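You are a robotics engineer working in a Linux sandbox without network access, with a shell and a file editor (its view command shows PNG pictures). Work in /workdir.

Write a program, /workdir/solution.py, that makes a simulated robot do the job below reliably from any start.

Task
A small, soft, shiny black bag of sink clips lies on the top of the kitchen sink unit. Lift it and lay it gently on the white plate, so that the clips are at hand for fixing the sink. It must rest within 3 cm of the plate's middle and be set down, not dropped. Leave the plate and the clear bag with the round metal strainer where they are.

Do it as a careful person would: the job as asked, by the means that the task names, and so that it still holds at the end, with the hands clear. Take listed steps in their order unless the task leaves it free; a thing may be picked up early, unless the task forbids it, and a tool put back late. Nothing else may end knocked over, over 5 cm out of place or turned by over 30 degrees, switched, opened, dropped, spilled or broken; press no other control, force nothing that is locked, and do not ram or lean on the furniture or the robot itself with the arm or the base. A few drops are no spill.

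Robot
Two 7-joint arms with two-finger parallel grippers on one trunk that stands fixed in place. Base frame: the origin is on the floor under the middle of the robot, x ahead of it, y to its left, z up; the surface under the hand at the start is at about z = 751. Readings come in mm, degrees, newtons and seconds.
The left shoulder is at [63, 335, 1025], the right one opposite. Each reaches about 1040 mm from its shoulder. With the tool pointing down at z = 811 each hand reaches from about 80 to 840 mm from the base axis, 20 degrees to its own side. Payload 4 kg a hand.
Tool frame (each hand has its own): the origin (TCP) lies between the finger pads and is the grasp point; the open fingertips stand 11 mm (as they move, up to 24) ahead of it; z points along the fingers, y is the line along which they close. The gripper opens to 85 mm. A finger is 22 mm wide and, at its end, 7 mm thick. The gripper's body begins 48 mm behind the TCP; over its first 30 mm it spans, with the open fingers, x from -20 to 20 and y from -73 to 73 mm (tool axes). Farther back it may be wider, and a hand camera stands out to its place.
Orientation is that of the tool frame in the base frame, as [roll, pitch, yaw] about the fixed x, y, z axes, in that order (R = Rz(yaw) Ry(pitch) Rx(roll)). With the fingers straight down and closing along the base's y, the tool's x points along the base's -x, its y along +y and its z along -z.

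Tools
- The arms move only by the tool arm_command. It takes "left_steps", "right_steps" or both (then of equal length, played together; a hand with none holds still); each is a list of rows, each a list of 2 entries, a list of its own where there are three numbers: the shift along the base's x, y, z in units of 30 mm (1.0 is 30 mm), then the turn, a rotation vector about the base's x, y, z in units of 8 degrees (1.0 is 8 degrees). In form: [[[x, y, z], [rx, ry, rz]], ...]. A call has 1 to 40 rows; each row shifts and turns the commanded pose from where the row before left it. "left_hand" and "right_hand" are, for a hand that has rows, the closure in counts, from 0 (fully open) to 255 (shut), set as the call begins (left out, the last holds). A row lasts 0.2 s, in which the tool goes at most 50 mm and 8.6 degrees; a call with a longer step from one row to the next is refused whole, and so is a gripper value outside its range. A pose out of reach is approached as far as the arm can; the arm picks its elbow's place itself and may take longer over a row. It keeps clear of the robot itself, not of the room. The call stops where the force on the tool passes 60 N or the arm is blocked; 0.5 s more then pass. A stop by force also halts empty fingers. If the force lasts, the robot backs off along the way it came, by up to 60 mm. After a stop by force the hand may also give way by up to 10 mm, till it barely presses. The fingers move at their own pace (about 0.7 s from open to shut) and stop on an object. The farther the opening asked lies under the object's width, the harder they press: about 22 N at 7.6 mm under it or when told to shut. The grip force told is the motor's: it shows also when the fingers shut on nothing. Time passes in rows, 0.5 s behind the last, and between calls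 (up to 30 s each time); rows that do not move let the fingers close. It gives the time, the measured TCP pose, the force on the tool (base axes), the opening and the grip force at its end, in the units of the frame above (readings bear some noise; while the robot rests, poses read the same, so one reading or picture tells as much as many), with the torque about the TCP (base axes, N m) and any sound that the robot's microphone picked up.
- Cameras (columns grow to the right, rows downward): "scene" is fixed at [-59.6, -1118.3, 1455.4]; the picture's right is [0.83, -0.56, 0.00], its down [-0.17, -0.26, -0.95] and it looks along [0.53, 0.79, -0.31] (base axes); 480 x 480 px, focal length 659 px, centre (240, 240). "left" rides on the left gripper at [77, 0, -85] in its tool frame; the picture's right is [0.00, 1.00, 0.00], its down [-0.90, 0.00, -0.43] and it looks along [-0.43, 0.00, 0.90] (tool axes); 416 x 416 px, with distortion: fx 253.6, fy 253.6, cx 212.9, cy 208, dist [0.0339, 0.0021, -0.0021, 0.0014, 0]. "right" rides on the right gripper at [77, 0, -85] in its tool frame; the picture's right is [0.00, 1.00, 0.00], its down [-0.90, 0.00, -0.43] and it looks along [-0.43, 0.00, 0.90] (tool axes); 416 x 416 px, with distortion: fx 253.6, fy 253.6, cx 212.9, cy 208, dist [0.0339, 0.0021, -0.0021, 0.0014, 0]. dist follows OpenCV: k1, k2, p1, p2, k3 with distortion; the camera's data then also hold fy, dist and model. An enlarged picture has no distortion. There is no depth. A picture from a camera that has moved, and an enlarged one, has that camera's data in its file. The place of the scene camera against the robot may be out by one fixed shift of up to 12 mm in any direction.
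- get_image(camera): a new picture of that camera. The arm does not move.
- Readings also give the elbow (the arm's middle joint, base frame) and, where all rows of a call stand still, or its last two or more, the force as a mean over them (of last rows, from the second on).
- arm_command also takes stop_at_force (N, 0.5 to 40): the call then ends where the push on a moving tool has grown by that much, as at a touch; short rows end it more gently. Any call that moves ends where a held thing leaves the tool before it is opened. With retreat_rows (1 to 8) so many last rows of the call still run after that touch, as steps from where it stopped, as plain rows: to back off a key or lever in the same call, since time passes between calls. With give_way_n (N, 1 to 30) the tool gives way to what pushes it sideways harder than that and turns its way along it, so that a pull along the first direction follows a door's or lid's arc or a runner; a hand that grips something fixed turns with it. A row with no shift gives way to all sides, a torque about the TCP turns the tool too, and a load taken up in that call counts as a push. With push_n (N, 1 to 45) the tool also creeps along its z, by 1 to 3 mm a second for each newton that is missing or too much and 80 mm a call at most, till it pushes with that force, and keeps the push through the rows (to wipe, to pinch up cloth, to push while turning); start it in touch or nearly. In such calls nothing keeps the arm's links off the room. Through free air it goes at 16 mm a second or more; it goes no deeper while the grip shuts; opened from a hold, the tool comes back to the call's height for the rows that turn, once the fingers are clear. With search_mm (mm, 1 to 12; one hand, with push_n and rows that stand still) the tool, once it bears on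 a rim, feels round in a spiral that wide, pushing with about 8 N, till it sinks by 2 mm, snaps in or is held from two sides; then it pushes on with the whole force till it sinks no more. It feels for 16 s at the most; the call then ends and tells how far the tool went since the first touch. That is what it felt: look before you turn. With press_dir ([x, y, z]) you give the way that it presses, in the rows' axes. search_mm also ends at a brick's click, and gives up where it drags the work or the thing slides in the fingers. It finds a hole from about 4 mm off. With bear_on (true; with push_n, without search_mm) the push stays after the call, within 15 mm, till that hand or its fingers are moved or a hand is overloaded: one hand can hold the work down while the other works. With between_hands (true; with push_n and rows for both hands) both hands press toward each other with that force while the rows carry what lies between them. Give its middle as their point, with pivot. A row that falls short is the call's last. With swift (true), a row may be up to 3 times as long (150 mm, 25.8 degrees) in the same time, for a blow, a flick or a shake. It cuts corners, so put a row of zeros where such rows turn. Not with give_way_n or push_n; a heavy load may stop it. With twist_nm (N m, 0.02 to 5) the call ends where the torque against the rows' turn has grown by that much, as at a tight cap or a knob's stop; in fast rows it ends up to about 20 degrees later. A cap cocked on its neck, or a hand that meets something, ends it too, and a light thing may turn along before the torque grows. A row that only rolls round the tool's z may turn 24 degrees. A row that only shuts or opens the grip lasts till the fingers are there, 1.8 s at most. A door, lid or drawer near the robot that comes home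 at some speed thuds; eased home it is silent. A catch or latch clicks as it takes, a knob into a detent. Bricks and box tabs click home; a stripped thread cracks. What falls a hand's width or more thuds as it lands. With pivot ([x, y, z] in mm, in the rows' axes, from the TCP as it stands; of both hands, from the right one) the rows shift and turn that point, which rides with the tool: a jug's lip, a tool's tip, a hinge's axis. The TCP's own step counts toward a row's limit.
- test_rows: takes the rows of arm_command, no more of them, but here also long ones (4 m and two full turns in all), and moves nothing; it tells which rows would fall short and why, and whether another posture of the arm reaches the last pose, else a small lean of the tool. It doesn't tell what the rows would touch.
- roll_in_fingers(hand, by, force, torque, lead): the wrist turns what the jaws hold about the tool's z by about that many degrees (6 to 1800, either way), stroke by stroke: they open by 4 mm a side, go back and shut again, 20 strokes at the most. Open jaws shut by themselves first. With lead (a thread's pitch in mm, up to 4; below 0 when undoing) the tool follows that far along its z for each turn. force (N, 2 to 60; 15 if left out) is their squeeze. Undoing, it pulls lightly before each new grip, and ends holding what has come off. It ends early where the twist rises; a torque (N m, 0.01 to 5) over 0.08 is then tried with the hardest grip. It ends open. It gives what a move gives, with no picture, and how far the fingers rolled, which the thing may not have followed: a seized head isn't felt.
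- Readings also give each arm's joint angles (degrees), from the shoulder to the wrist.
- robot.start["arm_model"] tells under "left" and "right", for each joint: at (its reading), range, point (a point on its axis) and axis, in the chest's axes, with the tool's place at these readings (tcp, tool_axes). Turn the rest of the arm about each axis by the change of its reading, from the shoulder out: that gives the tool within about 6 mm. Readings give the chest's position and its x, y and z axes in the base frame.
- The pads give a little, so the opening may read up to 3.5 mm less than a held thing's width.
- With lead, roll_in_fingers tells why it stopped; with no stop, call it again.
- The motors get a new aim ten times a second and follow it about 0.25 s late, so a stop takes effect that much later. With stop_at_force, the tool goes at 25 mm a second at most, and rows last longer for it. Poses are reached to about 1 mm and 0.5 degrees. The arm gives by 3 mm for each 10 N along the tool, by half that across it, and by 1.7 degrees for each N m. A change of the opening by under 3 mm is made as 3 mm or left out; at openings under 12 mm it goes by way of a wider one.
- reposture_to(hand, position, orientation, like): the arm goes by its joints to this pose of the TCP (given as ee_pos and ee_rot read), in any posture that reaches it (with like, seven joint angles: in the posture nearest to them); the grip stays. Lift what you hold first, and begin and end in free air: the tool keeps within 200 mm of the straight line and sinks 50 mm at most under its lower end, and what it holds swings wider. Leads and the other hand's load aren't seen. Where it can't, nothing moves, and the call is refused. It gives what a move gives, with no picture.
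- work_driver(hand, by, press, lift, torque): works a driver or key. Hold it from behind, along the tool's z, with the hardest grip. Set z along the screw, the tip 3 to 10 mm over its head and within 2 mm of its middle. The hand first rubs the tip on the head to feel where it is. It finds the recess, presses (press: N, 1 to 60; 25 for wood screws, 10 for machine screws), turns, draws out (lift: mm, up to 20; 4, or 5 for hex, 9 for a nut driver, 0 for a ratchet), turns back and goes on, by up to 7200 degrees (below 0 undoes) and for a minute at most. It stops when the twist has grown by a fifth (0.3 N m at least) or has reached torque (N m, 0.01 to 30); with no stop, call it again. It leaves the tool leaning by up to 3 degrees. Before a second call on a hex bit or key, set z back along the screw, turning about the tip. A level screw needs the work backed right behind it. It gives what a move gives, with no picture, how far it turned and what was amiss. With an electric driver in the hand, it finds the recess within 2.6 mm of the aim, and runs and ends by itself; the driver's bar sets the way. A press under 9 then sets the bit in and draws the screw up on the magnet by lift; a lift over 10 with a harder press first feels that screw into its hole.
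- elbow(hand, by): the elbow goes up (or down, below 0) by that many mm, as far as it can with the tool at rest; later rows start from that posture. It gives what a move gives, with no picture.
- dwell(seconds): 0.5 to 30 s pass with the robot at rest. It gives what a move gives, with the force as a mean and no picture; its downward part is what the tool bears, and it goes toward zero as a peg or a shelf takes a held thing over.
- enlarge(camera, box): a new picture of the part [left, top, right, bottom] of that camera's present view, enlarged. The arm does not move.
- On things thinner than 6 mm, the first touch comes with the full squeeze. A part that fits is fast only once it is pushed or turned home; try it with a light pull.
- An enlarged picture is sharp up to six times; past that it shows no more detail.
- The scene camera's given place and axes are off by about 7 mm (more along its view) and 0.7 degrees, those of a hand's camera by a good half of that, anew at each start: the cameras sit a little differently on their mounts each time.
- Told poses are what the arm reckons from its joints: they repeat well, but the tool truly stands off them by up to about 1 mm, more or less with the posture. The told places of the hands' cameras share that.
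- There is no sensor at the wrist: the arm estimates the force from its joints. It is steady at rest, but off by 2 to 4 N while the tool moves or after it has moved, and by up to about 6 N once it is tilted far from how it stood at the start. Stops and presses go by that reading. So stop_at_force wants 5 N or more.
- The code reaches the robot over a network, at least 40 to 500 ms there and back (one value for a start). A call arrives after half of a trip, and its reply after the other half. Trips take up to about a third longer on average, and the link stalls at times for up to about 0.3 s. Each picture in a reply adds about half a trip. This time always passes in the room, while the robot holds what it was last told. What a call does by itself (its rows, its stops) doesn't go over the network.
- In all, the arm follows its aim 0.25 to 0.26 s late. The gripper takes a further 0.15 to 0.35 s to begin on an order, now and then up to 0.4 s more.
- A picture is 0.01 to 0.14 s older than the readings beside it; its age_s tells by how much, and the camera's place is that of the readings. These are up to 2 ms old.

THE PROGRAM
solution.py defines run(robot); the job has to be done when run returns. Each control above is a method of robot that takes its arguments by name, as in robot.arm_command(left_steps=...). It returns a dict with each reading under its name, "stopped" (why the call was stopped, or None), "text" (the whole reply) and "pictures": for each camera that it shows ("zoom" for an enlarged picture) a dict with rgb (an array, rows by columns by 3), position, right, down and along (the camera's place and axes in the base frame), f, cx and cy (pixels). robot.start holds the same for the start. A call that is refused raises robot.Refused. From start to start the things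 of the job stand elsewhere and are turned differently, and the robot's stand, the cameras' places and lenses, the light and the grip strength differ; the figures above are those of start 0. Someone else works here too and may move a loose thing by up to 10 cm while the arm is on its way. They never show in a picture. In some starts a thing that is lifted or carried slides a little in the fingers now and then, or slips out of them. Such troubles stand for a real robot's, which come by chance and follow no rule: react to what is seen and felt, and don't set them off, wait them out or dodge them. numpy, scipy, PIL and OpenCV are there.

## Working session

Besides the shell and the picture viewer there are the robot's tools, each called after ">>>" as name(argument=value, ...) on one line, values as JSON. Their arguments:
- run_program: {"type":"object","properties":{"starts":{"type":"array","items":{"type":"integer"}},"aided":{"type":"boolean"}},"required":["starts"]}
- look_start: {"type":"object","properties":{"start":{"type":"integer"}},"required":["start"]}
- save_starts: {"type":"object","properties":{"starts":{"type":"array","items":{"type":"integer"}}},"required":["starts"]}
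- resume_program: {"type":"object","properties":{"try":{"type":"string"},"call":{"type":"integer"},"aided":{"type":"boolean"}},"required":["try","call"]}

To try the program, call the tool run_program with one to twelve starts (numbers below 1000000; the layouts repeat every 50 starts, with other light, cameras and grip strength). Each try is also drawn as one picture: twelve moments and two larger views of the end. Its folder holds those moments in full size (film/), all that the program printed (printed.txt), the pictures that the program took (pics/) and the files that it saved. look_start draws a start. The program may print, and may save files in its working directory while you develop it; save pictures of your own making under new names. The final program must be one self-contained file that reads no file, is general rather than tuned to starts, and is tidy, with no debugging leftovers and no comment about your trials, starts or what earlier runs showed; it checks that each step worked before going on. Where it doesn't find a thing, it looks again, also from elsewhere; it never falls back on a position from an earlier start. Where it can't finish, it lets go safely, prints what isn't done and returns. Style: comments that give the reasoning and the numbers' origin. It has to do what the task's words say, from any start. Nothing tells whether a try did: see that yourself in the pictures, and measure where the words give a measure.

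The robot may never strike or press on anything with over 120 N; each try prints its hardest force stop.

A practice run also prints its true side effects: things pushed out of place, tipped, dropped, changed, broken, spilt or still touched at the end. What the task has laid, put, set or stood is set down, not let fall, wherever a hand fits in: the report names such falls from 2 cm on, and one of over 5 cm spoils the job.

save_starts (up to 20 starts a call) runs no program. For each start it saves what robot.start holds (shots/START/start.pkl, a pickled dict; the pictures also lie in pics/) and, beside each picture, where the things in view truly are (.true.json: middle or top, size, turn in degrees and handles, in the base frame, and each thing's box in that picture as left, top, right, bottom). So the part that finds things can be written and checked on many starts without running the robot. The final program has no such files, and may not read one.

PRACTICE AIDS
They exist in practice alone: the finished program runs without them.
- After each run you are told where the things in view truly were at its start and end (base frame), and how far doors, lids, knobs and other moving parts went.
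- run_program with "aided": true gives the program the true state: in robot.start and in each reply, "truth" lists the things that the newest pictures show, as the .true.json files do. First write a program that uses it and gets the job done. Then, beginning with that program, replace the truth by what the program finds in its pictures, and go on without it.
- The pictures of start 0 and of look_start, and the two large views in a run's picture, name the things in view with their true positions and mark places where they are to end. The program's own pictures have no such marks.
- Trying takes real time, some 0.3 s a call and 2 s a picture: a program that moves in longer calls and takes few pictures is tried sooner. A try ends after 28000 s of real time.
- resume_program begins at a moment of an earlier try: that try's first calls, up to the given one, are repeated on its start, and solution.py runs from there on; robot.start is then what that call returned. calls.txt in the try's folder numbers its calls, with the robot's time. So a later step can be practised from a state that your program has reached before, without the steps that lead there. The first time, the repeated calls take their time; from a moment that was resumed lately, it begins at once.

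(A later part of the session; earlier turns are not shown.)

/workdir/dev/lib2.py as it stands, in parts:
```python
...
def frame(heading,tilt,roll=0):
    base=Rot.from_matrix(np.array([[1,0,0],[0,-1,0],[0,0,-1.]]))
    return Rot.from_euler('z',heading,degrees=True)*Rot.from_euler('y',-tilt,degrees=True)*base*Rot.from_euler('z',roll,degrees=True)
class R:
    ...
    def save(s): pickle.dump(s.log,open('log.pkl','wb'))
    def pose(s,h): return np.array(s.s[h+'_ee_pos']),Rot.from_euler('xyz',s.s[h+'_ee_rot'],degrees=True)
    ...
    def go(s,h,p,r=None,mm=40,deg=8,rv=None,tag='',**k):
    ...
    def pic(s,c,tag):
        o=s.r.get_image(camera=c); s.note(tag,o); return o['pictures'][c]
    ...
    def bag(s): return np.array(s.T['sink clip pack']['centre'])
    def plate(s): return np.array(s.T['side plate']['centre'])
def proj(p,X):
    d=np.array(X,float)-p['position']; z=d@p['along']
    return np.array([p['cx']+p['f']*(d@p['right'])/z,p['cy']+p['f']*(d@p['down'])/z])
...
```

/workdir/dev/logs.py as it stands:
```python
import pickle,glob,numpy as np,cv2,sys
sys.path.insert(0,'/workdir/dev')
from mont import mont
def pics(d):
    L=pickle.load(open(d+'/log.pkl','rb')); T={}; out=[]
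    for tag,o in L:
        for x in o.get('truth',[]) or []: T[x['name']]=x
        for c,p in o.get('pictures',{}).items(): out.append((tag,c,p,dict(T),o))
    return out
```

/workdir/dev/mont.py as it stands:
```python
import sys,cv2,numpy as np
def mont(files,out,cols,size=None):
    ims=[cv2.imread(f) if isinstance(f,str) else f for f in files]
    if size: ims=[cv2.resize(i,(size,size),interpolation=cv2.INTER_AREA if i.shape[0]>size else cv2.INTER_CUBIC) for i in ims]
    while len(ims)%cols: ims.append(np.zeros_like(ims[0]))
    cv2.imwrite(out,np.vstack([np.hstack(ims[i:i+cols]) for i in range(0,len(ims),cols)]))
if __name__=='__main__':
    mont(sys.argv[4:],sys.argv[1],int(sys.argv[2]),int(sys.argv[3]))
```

View /workdir/dev/m1.png

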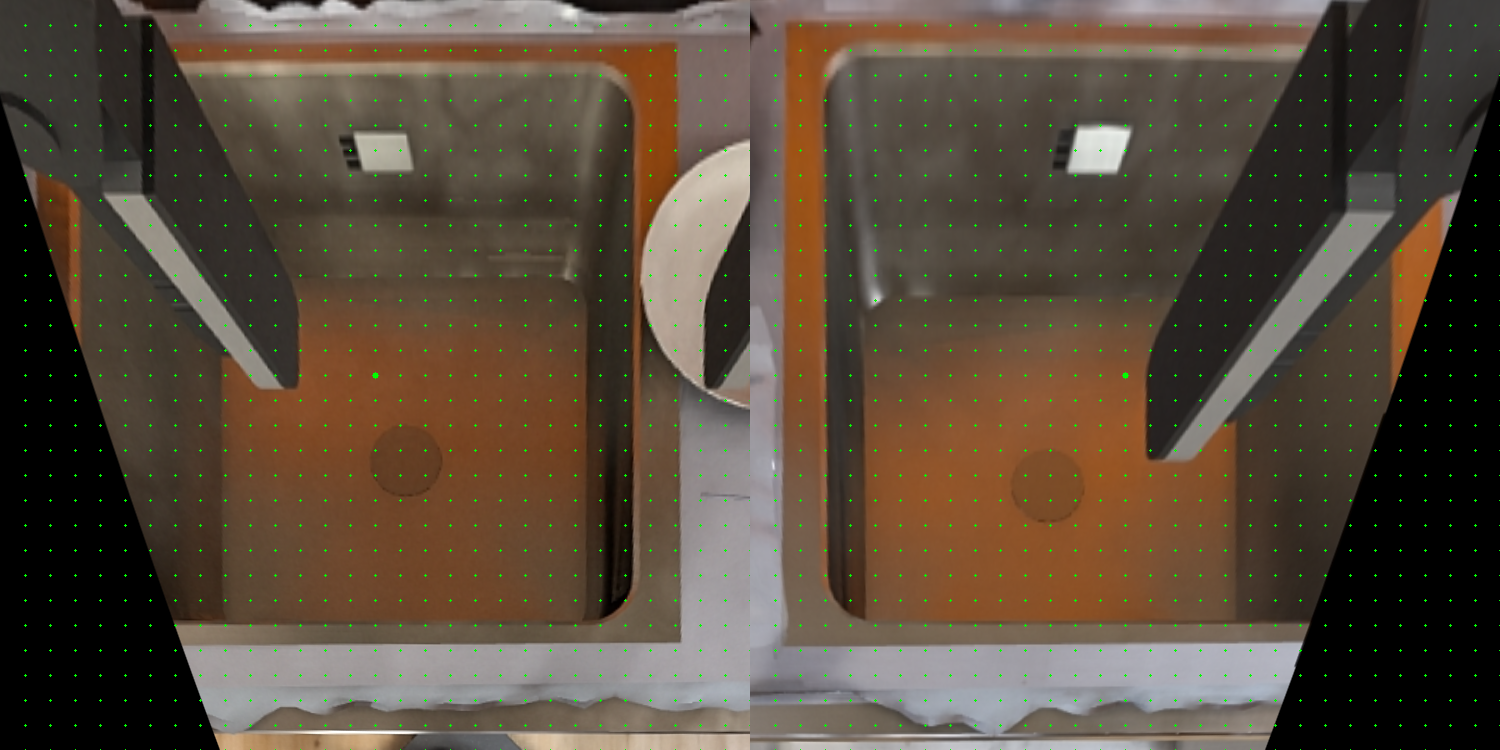

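```bash
cd /workdir; cat > dev/vis.py <<'E'
import itertools
import cv2
import numpy as np
from scipy import ndimage
from scipy.spatial.transform import Rotation

WORKTOP_Z = 917.0
BASIN_FLOOR_Z = 751.0
BASIN_HALF = 224.0
BASIN_CORNER = 35.0
PLATE_RADIUS = 99.0
PLATE_RIM_Z = WORKTOP_Z + 20
BAG_HALF_HEIGHT = 30.0

FINGER_BOXES = [box for side in (-1, 1) for box in (
    ((-11, 11), (42 * side, 50 * side), (-25, 11)),
    ((-20, 20), (35 * side, 62 * side), (-48, -25)),
    ((-20, 20), (0, 73 * side), (-78, -48)))]
HELD_BAG_BOX = ((-35, 35), (-45, 45), (-50, 45))


def corners(box):
    return np.array(list(itertools.product(*box)), float)


def project(picture, points):
    offset = points - picture["position"]
    depth = offset @ picture["along"]
    safe = np.maximum(depth, 1.0)
    x, y = offset @ picture["right"] / safe, offset @ picture["down"] / safe
    k1, k2, p1, p2, k3 = picture.get("dist", np.zeros(5))
    r2 = x * x + y * y
    radial = 1 + r2 * (k1 + r2 * (k2 + r2 * k3))
    u = x * radial + 2 * p1 * x * y + p2 * (r2 + 2 * x * x)
    v = y * radial + p1 * (r2 + 2 * y * y) + 2 * p2 * x * y
    pixels = np.stack([picture["cx"] + picture["f"] * u,
                       picture["cy"] + picture.get("fy", picture["f"]) * v], axis=-1)
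    return pixels - 0.5, (depth > 1) & (r2 < 2)


def unhidden(picture, position, rotation, holding):
    clear = np.zeros(picture["rgb"].shape[:2], np.uint8)
    clear[3:-3, 3:-3] = 1
    tool = dict(picture, dist=np.zeros(5))
    for box in FINGER_BOXES + [HELD_BAG_BOX] * holding:
        pixels, _ = project(tool, position + rotation.apply(corners(box)))
        hull = cv2.convexHull(np.round(pixels).astype(np.int32))
        cv2.fillConvexPoly(clear, hull, 0)
        cv2.polylines(clear, [hull], True, 0, 20)
    return clear


class TopView:
    def __init__(self, picture, z, centre=(550, 0), half=(400, 650), step=2.0):
        self.step = step
        self.origin = np.subtract(centre[:2], half)
        x, y = np.meshgrid(*[o + np.arange(0, 2 * h, step) for o, h in zip(self.origin, half)], indexing="ij")
        pixels, ahead = project(picture, np.stack([x, y, np.full_like(x, z)], axis=-1))
        pixels = np.where(ahead[..., None], pixels, -1).astype(np.float32)
        self.rgb = cv2.remap(picture["rgb"].astype(np.float32), pixels, None, cv2.INTER_LINEAR, borderMode=cv2.BORDER_REPLICATE)
        self.valid = cv2.remap(picture["clear"], pixels, None, cv2.INTER_NEAREST) > 0

    def place(self, cell):
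        return self.origin + self.step * np.asarray(cell, float)


def outline(half, corner, spacing=8.0):
    """Points and outward normals of a square with rounded corners (a circle, if corner == half)."""
    flat = half - corner
    points, normals = [], []
    for quarter in range(4):
        turn = Rotation.from_euler("z", 90 * quarter, degrees=True).as_matrix()[:2, :2]
        for y in np.arange(-flat, flat, spacing):
            points.append(turn @ (half, y))
            normals.append(turn @ (1, 0))
        for angle in np.arange(0, np.pi / 2, spacing / corner):
            normal = np.array([np.cos(angle), np.sin(angle)])
            points.append(turn @ (flat + corner * normal))
            normals.append(turn @ normal)
    return np.array(points), np.array(normals)


def fit_outline(views, points, normals):
    votes = seen = 0
    for view in views:
        logs = cv2.GaussianBlur(np.log(view.rgb + 15), (0, 0), 2.0 / view.step)
        gx, gy = np.gradient(logs, view.step, axis=(0, 1))
        xx, xy, yy = (cv2.GaussianBlur(np.mean(g, axis=2), (0, 0), 1.5 / view.step) for g in (gx * gx, gx * gy, gy * gy))
        total = xx + yy + 0.002 ** 2
        valid = view.valid.astype(np.float32)
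        for point, (nx, ny) in zip(points / view.step, normals):
            edge = ((nx * nx * xx + 2 * nx * ny * xy + ny * ny * yy) / total).astype(np.float32) ** 6 * valid
            shift = np.float32([[1, 0, -point[1]], [0, 1, -point[0]]])
            votes = votes + cv2.warpAffine(edge, shift, edge.shape[::-1])
            seen = seen + cv2.warpAffine(valid, shift, edge.shape[::-1])
    score = (votes - 0.4 * seen) / len(points)
    best = np.unravel_index(np.argmax(score), score.shape)
    return views[0].place(best), score[best], votes[best] / max(seen[best], 1), seen[best] / len(points)
E
cat > dev/t1.py <<'E'
import sys,time; sys.path.insert(0,'/workdir/dev')
from logs import *; from vis import *
def prep(p,c,o,tag):
    R=Rotation.from_euler('xyz',o[c+'_ee_rot'],degrees=True); p=dict(p)
    p['clear']=unhidden(p,np.array(o[c+'_ee_pos']),R,o[c+'_gripper_width']<70); return p
if __name__=='__main__':
    res={}; ims=[]
    for d in sorted(glob.glob('runs/00[45]_*')):
        P=pics(d); st=[]
        for tag,c,p,T,o in P:
            if c not in('left','right'): continue
            p=prep(p,c,o,tag)
            if tag=='start': st.append(p); off=np.array(T['sink clip pack']['centre'][:2])-[674,297]
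            t=time.time(); xy,s,f,n=fit_outline([TopView(p,PLATE_RIM_Z)],*outline(PLATE_RADIUS,PLATE_RADIUS)); t=time.time()-t
            res.setdefault((tag,c),[]).append((np.linalg.norm(xy-T['side plate']['centre'][:2]),s,f,n))
            if d.endswith(('005_start12','005_start14')) and tag in('rview','hover','carry','lower','up','survey') and (c=='left' or tag=='rview'): ims.append((p['rgb']*(.5+.5*p['clear'][...,None])+(1-p['clear'][...,None])*np.array([0,60,0])).astype('uint8')[...,::-1])
        xy,s,f,n=fit_outline([TopView(p,WORKTOP_Z) for p in st],*outline(BASIN_HALF,BASIN_CORNER))
        res.setdefault('basin',[]).append((np.linalg.norm(xy-off-[567,-14]),s,f,n))
    for k,v in res.items():
        v=np.array(v); ok=v[:,0]<15
        print(k,'ok',ok.sum(),'/',len(v), 'err max %.1f score min %.2f frac min %.2f seen min %.2f'%(v[ok,0].max(),*v[ok,1:].min(0)) if ok.any() else '', '| bad: score max %.2f frac max %.2f'%tuple(v[~ok,1:3].max(0)) if (~ok).any() else '')
    print(t); mont(ims,'dev/m1.png',6,300)
E
time python3 dev/t1.py
```

```text
Traceback (most recent call last):
  File "/workdir/dev/t1.py", line 12, in <module>
    p=prep(p,c,o,tag)
  File "/workdir/dev/t1.py", line 4, in prep
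    R=Rotation.from_euler('xyz',o[c+'_ee_rot'],degrees=True); p=dict(p)
                                ~^^^^^^^^^^^^^
KeyError: 'right_ee_rot'

real	0m1.018s
user	0m1.250s
sys	0m0.108s
```

View /workdir/dev/m1.png

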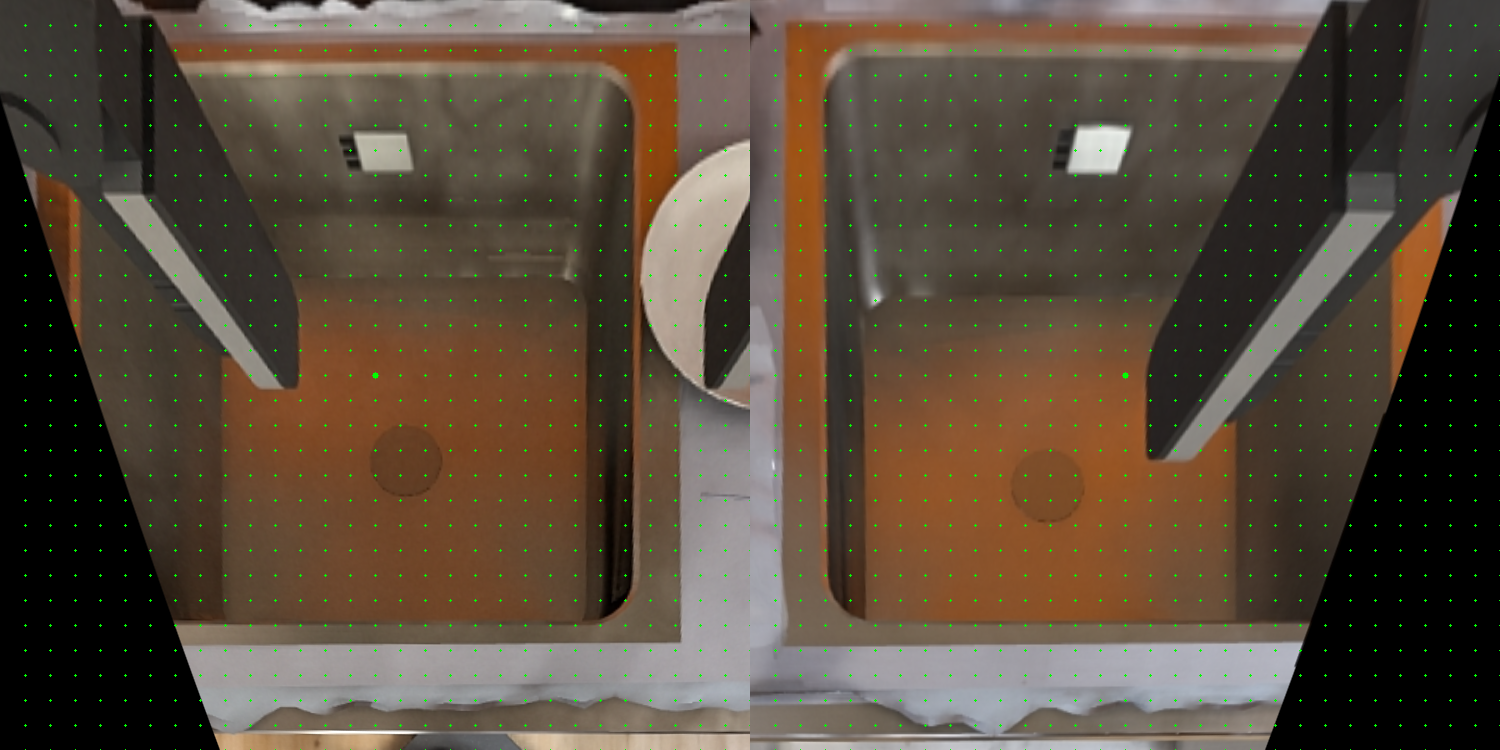

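```bash
cd /workdir; python3 - <<'E'
s=open('dev/logs.py').read()
s=s.replace("T={}; out=[]","T={}; out=[]; S={}").replace("        for c,p in","        S={**S,**o}\n        for c,p in").replace("dict(T),o))","dict(T),S))")
open('dev/logs.py','w').write(s)
E
time python3 dev/t1.py
```

```text
('start', 'right') ok 24 / 24 err max 13.0 score min 0.21 frac min 0.81 seen min 0.38 
('start', 'left') ok 1 / 24 err max 13.5 score min 0.10 frac min 0.96 seen min 0.17 | bad: score max 0.08 frac max 0.86
('rview', 'right') ok 24 / 24 err max 14.4 score min 0.32 frac min 0.80 seen min 0.65 
('rpark', 'right') ok 24 / 24 err max 14.2 score min 0.23 frac min 0.81 seen min 0.50 
('survey', 'left') ok 0 / 24  | bad: score max 0.09 frac max 0.87
('hover', 'left') ok 0 / 24  | bad: score max 0.11 frac max 0.68
('down', 'left') ok 0 / 24  | bad: score max 0.06 frac max 0.82
('lift', 'left') ok 0 / 24  | bad: score max 0.07 frac max 0.82
('carry', 'left') ok 20 / 24 err max 12.8 score min 0.05 frac min 0.60 seen min 0.15 | bad: score max 0.09 frac max 0.70
('lower', 'left') ok 24 / 24 err max 10.3 score min 0.11 frac min 0.64 seen min 0.20 
('lower', 'right') ok 24 / 24 err max 14.4 score min 0.07 frac min 0.48 seen min 0.52 
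('up', 'left') ok 24 / 24 err max 8.0 score min 0.17 frac min 0.72 seen min 0.41 
('up', 'right') ok 24 / 24 err max 14.4 score min 0.09 frac min 0.57 seen min 0.51 
basin ok 19 / 24 err max 13.2 score min 0.38 frac min 0.79 seen min 0.73 | bad: score max 0.50 frac max 0.83
0.292651891708374
real	2m17.566s
user	2m45.025s
sys	0m13.541s
```

View /workdir/dev/m1.png

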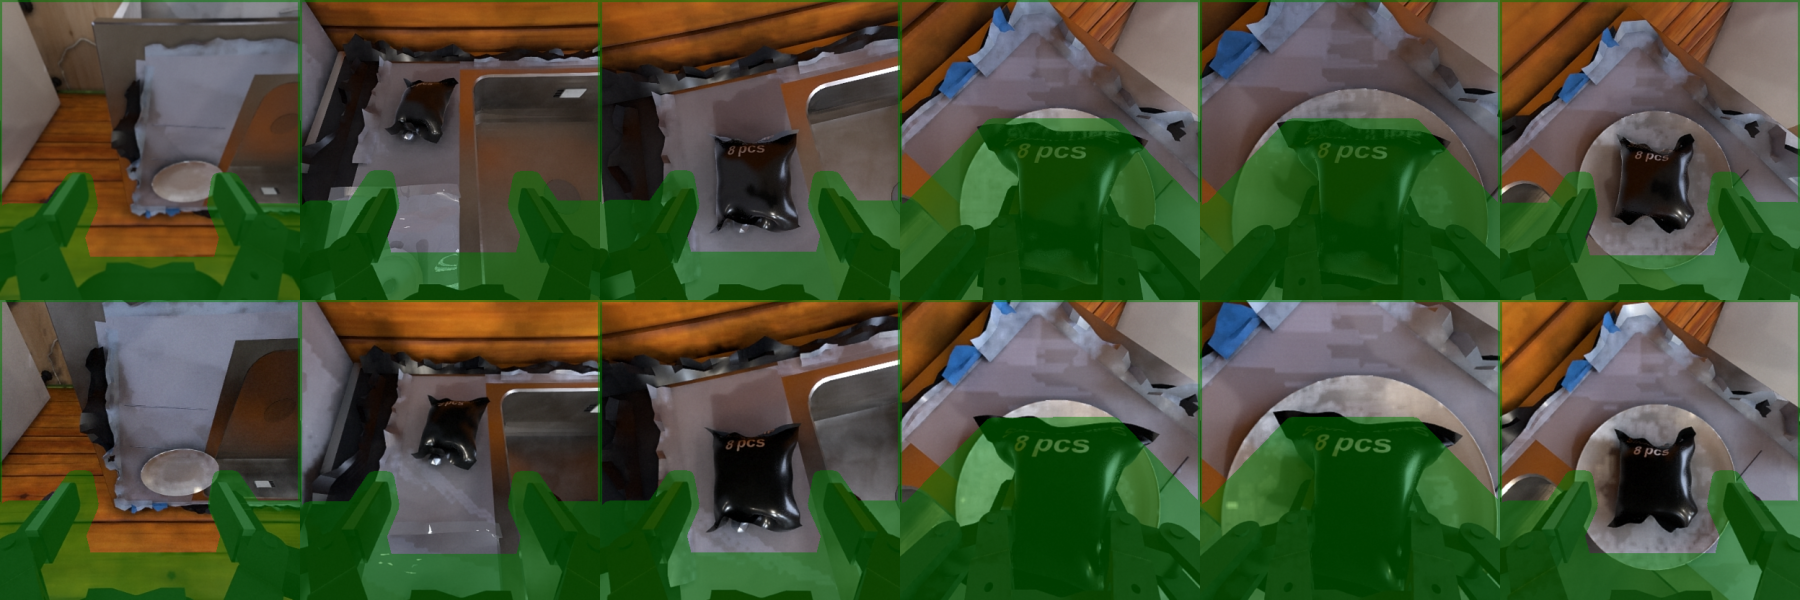

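```bash
cd /workdir; python3 - <<'E'
s=open('dev/vis.py').read()
a=s.index('FINGER_BOXES = ');b=s.index('def corners')
s=s[:a]+'''def finger_boxes(opening):
    inner = opening / 2
    boxes = [((-25, 25), (-35, 35), (-78, -55))]
    for side in (-1, 1):
        boxes += [((-11, 11), (inner * side, (inner + 7) * side), (-28, 11)),
                  ((-13, 13), ((inner - 5) * side, (inner + 20) * side), (-70, -28)),
                  ((-8, 8), (inner * side, 70 * side), (-78, -45))]
    return boxes
HELD_BAG_BOXES = [((-30, 30), (-18, 18), (-50, 25)), ((25, 36), (-36, 36), (20, 35))]


'''+s[b:]
s=s.replace("rotation, holding):","rotation, opening):").replace("FINGER_BOXES + [HELD_BAG_BOX] * holding","finger_boxes(opening) + (HELD_BAG_BOXES if opening < 70 else [])")
open('dev/vis.py','w').write(s)
s=open('dev/t1.py').read()
s=s.replace("o[c+'_gripper_width']<70","o[c+'_gripper_width']").replace("[TopView(p,PLATE_RIM_Z)]","[TopView(p,PLATE_RIM_Z,np.array(T['side plate']['centre'])+[30.5,-20.5,0],(230,230))]")
s=s.replace("[:2]),s,f,n))","[:2]),s,f,n,*(xy-T['side plate']['centre'][:2])))").replace("[567,-14]),s,f,n))","[567,-14]),s,f,n,*(xy-off-[567,-14])))").replace("v[ok,1:].min(0)","v[ok,1:4].min(0)").replace("v[:,0]<15","v[:,0]<20")
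s=s.replace("if (~ok).any() else '')","if (~ok).any() else '',v[ok,4:].mean(0).round(1),v[ok,4:].std(0).round(1))")
s=s.replace("            t=time.time(); xy","            if tag in('survey','hover','down','lift') or (tag,c)==('start','left'): continue\n            t=time.time(); xy")
open('dev/t1.py','w').write(s)
E
time python3 dev/t1.py
```

```text
('start', 'right') ok 24 / 24 err max 12.3 score min 0.27 frac min 0.80 seen min 0.51  [-0.4  0.2] [4.6 4.3]
('rview', 'right') ok 24 / 24 err max 13.2 score min 0.32 frac min 0.79 seen min 0.66  [-0.7 -1.6] [5.1 3.6]
('rpark', 'right') ok 24 / 24 err max 14.3 score min 0.23 frac min 0.80 seen min 0.54  [-0.6 -2.1] [5.3 4.1]
('carry', 'left') ok 24 / 24 err max 10.1 score min 0.08 frac min 0.53 seen min 0.42  [ 0.8 -0.9] [3.6 3.4]
('lower', 'left') ok 24 / 24 err max 12.6 score min 0.09 frac min 0.54 seen min 0.20  [1.2 0.1] [4.7 3.7]
('lower', 'right') ok 24 / 24 err max 14.3 score min 0.08 frac min 0.48 seen min 0.54  [-0.6 -1.8] [5.6 4.2]
('up', 'left') ok 24 / 24 err max 7.5 score min 0.19 frac min 0.65 seen min 0.52  [ 0.1 -0.7] [3.5 2.4]
('up', 'right') ok 24 / 24 err max 16.0 score min 0.09 frac min 0.56 seen min 0.54  [ 0.1 -2. ] [5.9 4.1]
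basin ok 21 / 24 err max 19.9 score min 0.41 frac min 0.79 seen min 0.80 | bad: score max 0.50 frac max 0.79 [-5.5 -3.3] [5.5 2.6]
0.049741268157958984
real	0m40.170s
user	0m49.109s
sys	0m2.656s
```

View /workdir/dev/m1.png

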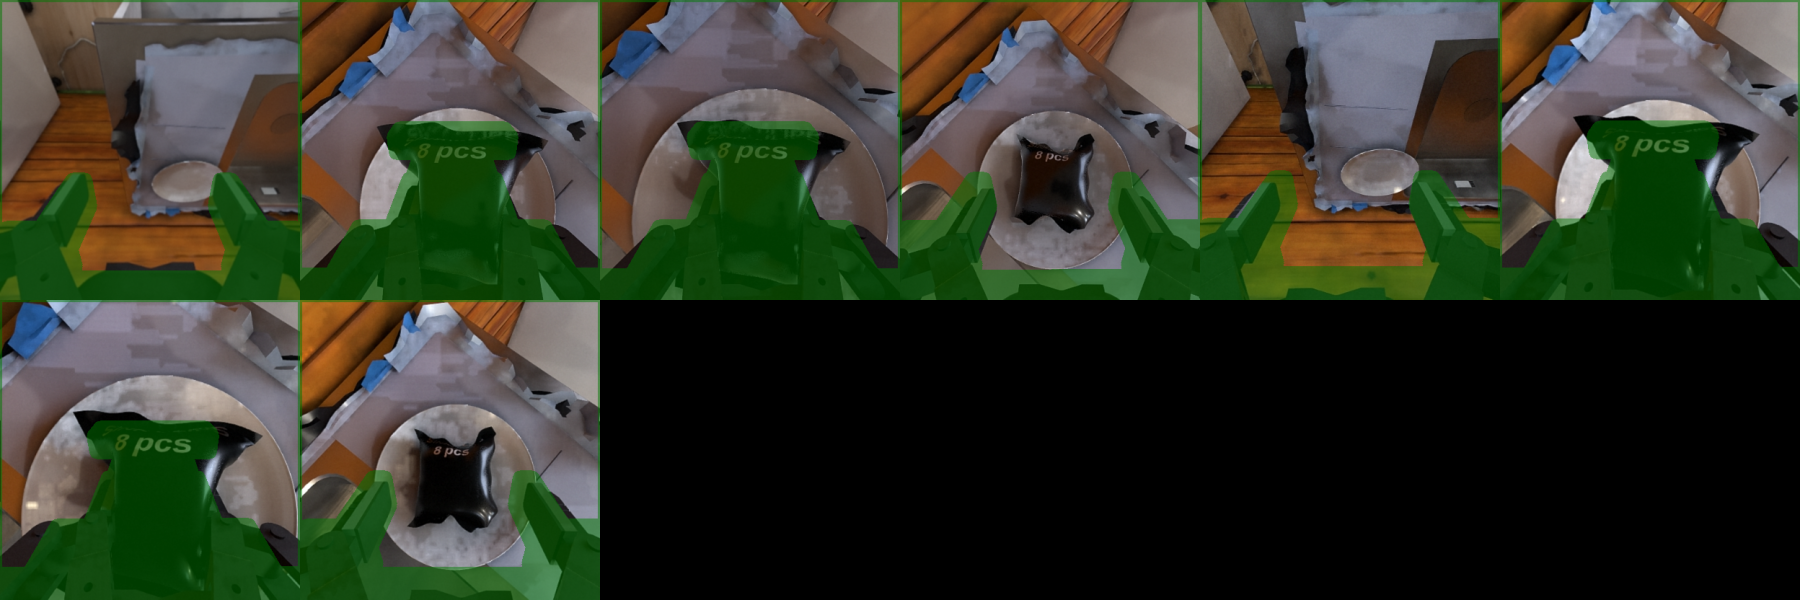

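```bash
cd /workdir; python3 - <<'E'
s=open('dev/vis.py').read()
a=s.index('def outline');b=s.index('def fit_outline')
s=s[:a]+'''def outline(half_x, half_y, corner, spacing=8.0):
    """Rows of (x, y, normal x, normal y) along a rectangle with rounded corners."""
    flat_x, flat_y = half_x - corner, half_y - corner
    quarter = [(half_x, y, 1, 0) for y in np.arange(spacing / 2, flat_y, spacing)]
    quarter += [(x, half_y, 0, 1) for x in np.arange(spacing / 2, flat_x, spacing)]
    quarter += [(flat_x + corner * np.cos(a), flat_y + corner * np.sin(a), np.cos(a), np.sin(a))
                for a in np.arange(spacing / 2, corner * np.pi / 2, spacing) / max(corner, 1)]
    return np.vstack([np.multiply(quarter, (sx, sy, sx, sy)) for sx in (-1, 1) for sy in (-1, 1)])


'''+s[b:]
s=s.replace("def fit_outline(views, points, normals):","def fit_outline(views, points):").replace("for point, (nx, ny) in zip(points / view.step, normals):","for x, y, nx, ny in points:").replace("-point[1]","-y / view.step").replace("-point[0]","-x / view.step")
s+='''

def find_bags(picture, z, centre=(550, 0), half=(400, 650), dbg=None):
    view = TopView(picture, z, centre, half, step=2.0)
    shade = np.log(view.rgb[..., 1] + 10)
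    shade = cv2.GaussianBlur(shade, (0, 0), 1.0)
    matt = cv2.morphologyEx(shade, cv2.MORPH_OPEN, disc(6))
    inside = cv2.filter2D(matt, -1, disc(13) / disc(13).sum())
    ring = []
    masked = np.where(view.valid, matt, np.nan).astype(np.float32)
    ok = cv2.erode(view.valid.astype(np.uint8), disc(13)) > 0
    cells = np.argwhere(ok & (inside <= cv2.erode(np.where(ok, inside, 9).astype(np.float32), disc(5))))
    found = []
    angles = np.radians(np.arange(0, 360, 10))
    for cell in cells:
        pass
    return found


def disc(radius):
    return cv2.getStructuringElement(cv2.MORPH_ELLIPSE, (2 * radius + 1,) * 2)
'''
open('dev/vis.py','w').write(s)
E
cat > dev/t2.py <<'E'
from t1 import *
D=[]
for d in sorted(glob.glob('runs/00[45]_*')):
    P=pics(d); T=P[0][3]; off=np.array(T['sink clip pack']['centre'][:2])-[674,297]+[567,-14]
    D.append([TopView(prep(p,c,o,tag),WORKTOP_Z,off+[0,0],(340,350),step=3.) for tag,c,p,T,o in P if tag=='start' and c!='scene']+[off])
def ev(pts):
    r=np.array([[*(xy-v[2]),s,f] for v in D for xy,s,f,n in [fit_outline(v[:2],pts)]]); return r[:,:2].mean(0).round(1),r[:,:2].std(0).round(1),np.abs(r[:,:2]-r[:,:2].mean(0)).max(0).round(),r[:,2:].mean(0).round(2),r[:,2:].min(0).round(2)
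for ix,iy,ox,oy in [(224,224,243,258),(220,222,240,258),(226,224,240,256),(222,222,240,256)]:
    print(ix,iy,ev(outline(ix,iy,35,16)));print(ox,oy,ev(outline(ox,oy,0,16)));print('both',ev(np.vstack([outline(ix,iy,35,16),outline(ox,oy,0,16)])))
E
python3 dev/t2.py
```

```text
224 224 (array([-6.2, -4.5]), array([6.6, 6.2]), array([19., 24.]), array([0.53, 0.84]), array([0.37, 0.76]))
243 258 (array([0. , 5.5]), array([ 5. , 17.2]), array([17., 32.]), array([0.36, 0.73]), array([0.18, 0.58]))
both (array([-2.8, -4.5]), array([2.7, 4.9]), array([ 7., 18.]), array([0.41, 0.76]), array([0.24, 0.64]))
220 222 (array([-8.4, -3.6]), array([4.8, 3.4]), array([14., 11.]), array([0.57, 0.86]), array([0.41, 0.78]))
240 258 (array([-4.2,  6.9]), array([ 4.4, 18.5]), array([12., 30.]), array([0.38, 0.75]), array([0.22, 0.63]))
both (array([-6.5, -4.1]), array([3. , 3.4]), array([6., 8.]), array([0.45, 0.79]), array([0.3 , 0.69]))
226 224 (array([-6. , -3.4]), array([6.5, 7.1]), array([13., 26.]), array([0.53, 0.83]), array([0.38, 0.77]))
240 256 (array([-4.5, -0.8]), array([ 4.6, 12.7]), array([12., 35.]), array([0.41, 0.77]), array([0.24, 0.64]))
both (array([-3.4, -4.5]), array([3.2, 3. ]), array([8., 6.]), array([0.43, 0.78]), array([0.27, 0.67]))
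222 222 (array([-6.8, -3.6]), array([4.7, 3.6]), array([12., 11.]), array([0.57, 0.86]), array([0.42, 0.81]))
240 256 (array([-4.5, -0.8]), array([ 4.6, 12.7]), array([12., 35.]), array([0.41, 0.77]), array([0.24, 0.64]))
both (array([-5.8, -4.4]), array([3.3, 3.1]), array([7., 8.]), array([0.47, 0.81]), array([0.33, 0.71]))
```

```bash
cd /workdir; cat > dev/e4.py <<'E'
def run(robot):
    r=R(robot)
    try: job(r)
    finally: r.save()
def rep(r,h,p,F,like,tag):
    r.s=r.r.reposture_to(hand=h,position=list(map(float,p)),orientation=F.as_euler('xyz',degrees=True).tolist(),like=like); r.aim[h]=(np.array(p,float),F); r.rep(h,tag)
def yaw_of(r):
    c=np.array(r.T['sink clip pack']['corners']); e=c[0]+c[3]-c[1]-c[2]; return (np.degrees(np.arctan2(e[1],e[0]))+90)%180-90
def grab(r,side=0,dyaw=0,t=35,tag=''):
    b=r.bag(); yaw=yaw_of(r)+dyaw; F=frame(yaw,t); o=F.apply([0,side,0])
    r.go('left',b+o+[0,0,90],F,tag='hover'); r.pic('left','hover')
    r.go('left',b+o+[0,0,50],F,mm=20,tag='over')
    r.go('left',b+o+[0,0,-2],F,mm=5,stop_at_force=15,tag='down'); d=r.bag()-b
    r.go('left',b+o+[0,0,6],F,mm=1.6,left_hand=140,tag='close')
    r.go('left',b+o+[0,0,65],F,mm=10,tag='lift'); r.pic('left','lift')
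    print('grab side',side,'dyaw',dyaw,'pushed',d,'in hand',F.inv().apply(r.bag()-r.pose('left')[0]).round(),r.s['left_gripper_width'],r.s['left_grip_force'])
def put(r,p,yaw,t=35,dz=0):
    p=np.array(p,float); F=frame(yaw,t)
    r.go('left',[p[0],p[1],1012],F,mm=25,tag='carry')
    if not dz: r.go('left',p+[0,0,5],F,mm=5,stop_at_force=5,tag='lower')
    r.go('left',r.aim['left'][0]+[0,0,-4],F,mm=.8,left_hand=0,tag='open')
    r.go('left',[p[0],p[1],1045],F,mm=15,tag='up'); r.pic('left','up'); print('  put',p,'->',r.bag(),round(yaw_of(r)-yaw))
def job(r):
    b0=r.bag(); S=b0-[674,297,947]; k=int(abs(r.plate()[0]))
    rng=np.random.default_rng(k)
    r.go('right',[270,-550,1190],tag='rpark')
    r.go('left',[330,180,1110],tag='ready')
    rep(r,'left',[520,260,1070],frame(0,45),[110,19,116,124,-46,24,36],'survey'); r.pic('left','survey'); print(r.s['left_joint angles'],r.s['clock'])
    for side,dy,tgt,yaw in [(7,0,[690,375,947],-10),(-7,0,[760,300,947],-25),(0,20,[620,290,947],10),(10,-10,[674,297,947],-9)]:
        grab(r,side,dy); put(r,np.array(tgt)+S+[*rng.normal(0,6,2),0],yaw)
        r.go('left',[520,260,1070],frame(0,45),tag='survey'); r.pic('left','survey')
    grab(r,-10,0)
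    put(r,S+[rng.uniform(430,700),rng.choice([170,-190,60]),947],rng.uniform(-50,-10),dz=1); print(r.s['left_joint angles'])
    for p,h,t in [([480,0,1060],-30,30),([600,0,1040],-20,30),([520,-130,1060],-40,35),([560,130,1050],-20,30)]:
        r.go('left',S+p,frame(h,t),tag='basin'); r.pic('left','basin')
    b=r.bag(); r.go('left',[b[0],b[1],960],frame(-30,22),tag='basin'); r.pic('left','basin')
E
cat dev/lib2.py dev/e4.py > solution.py
```

```text
(no output)
```

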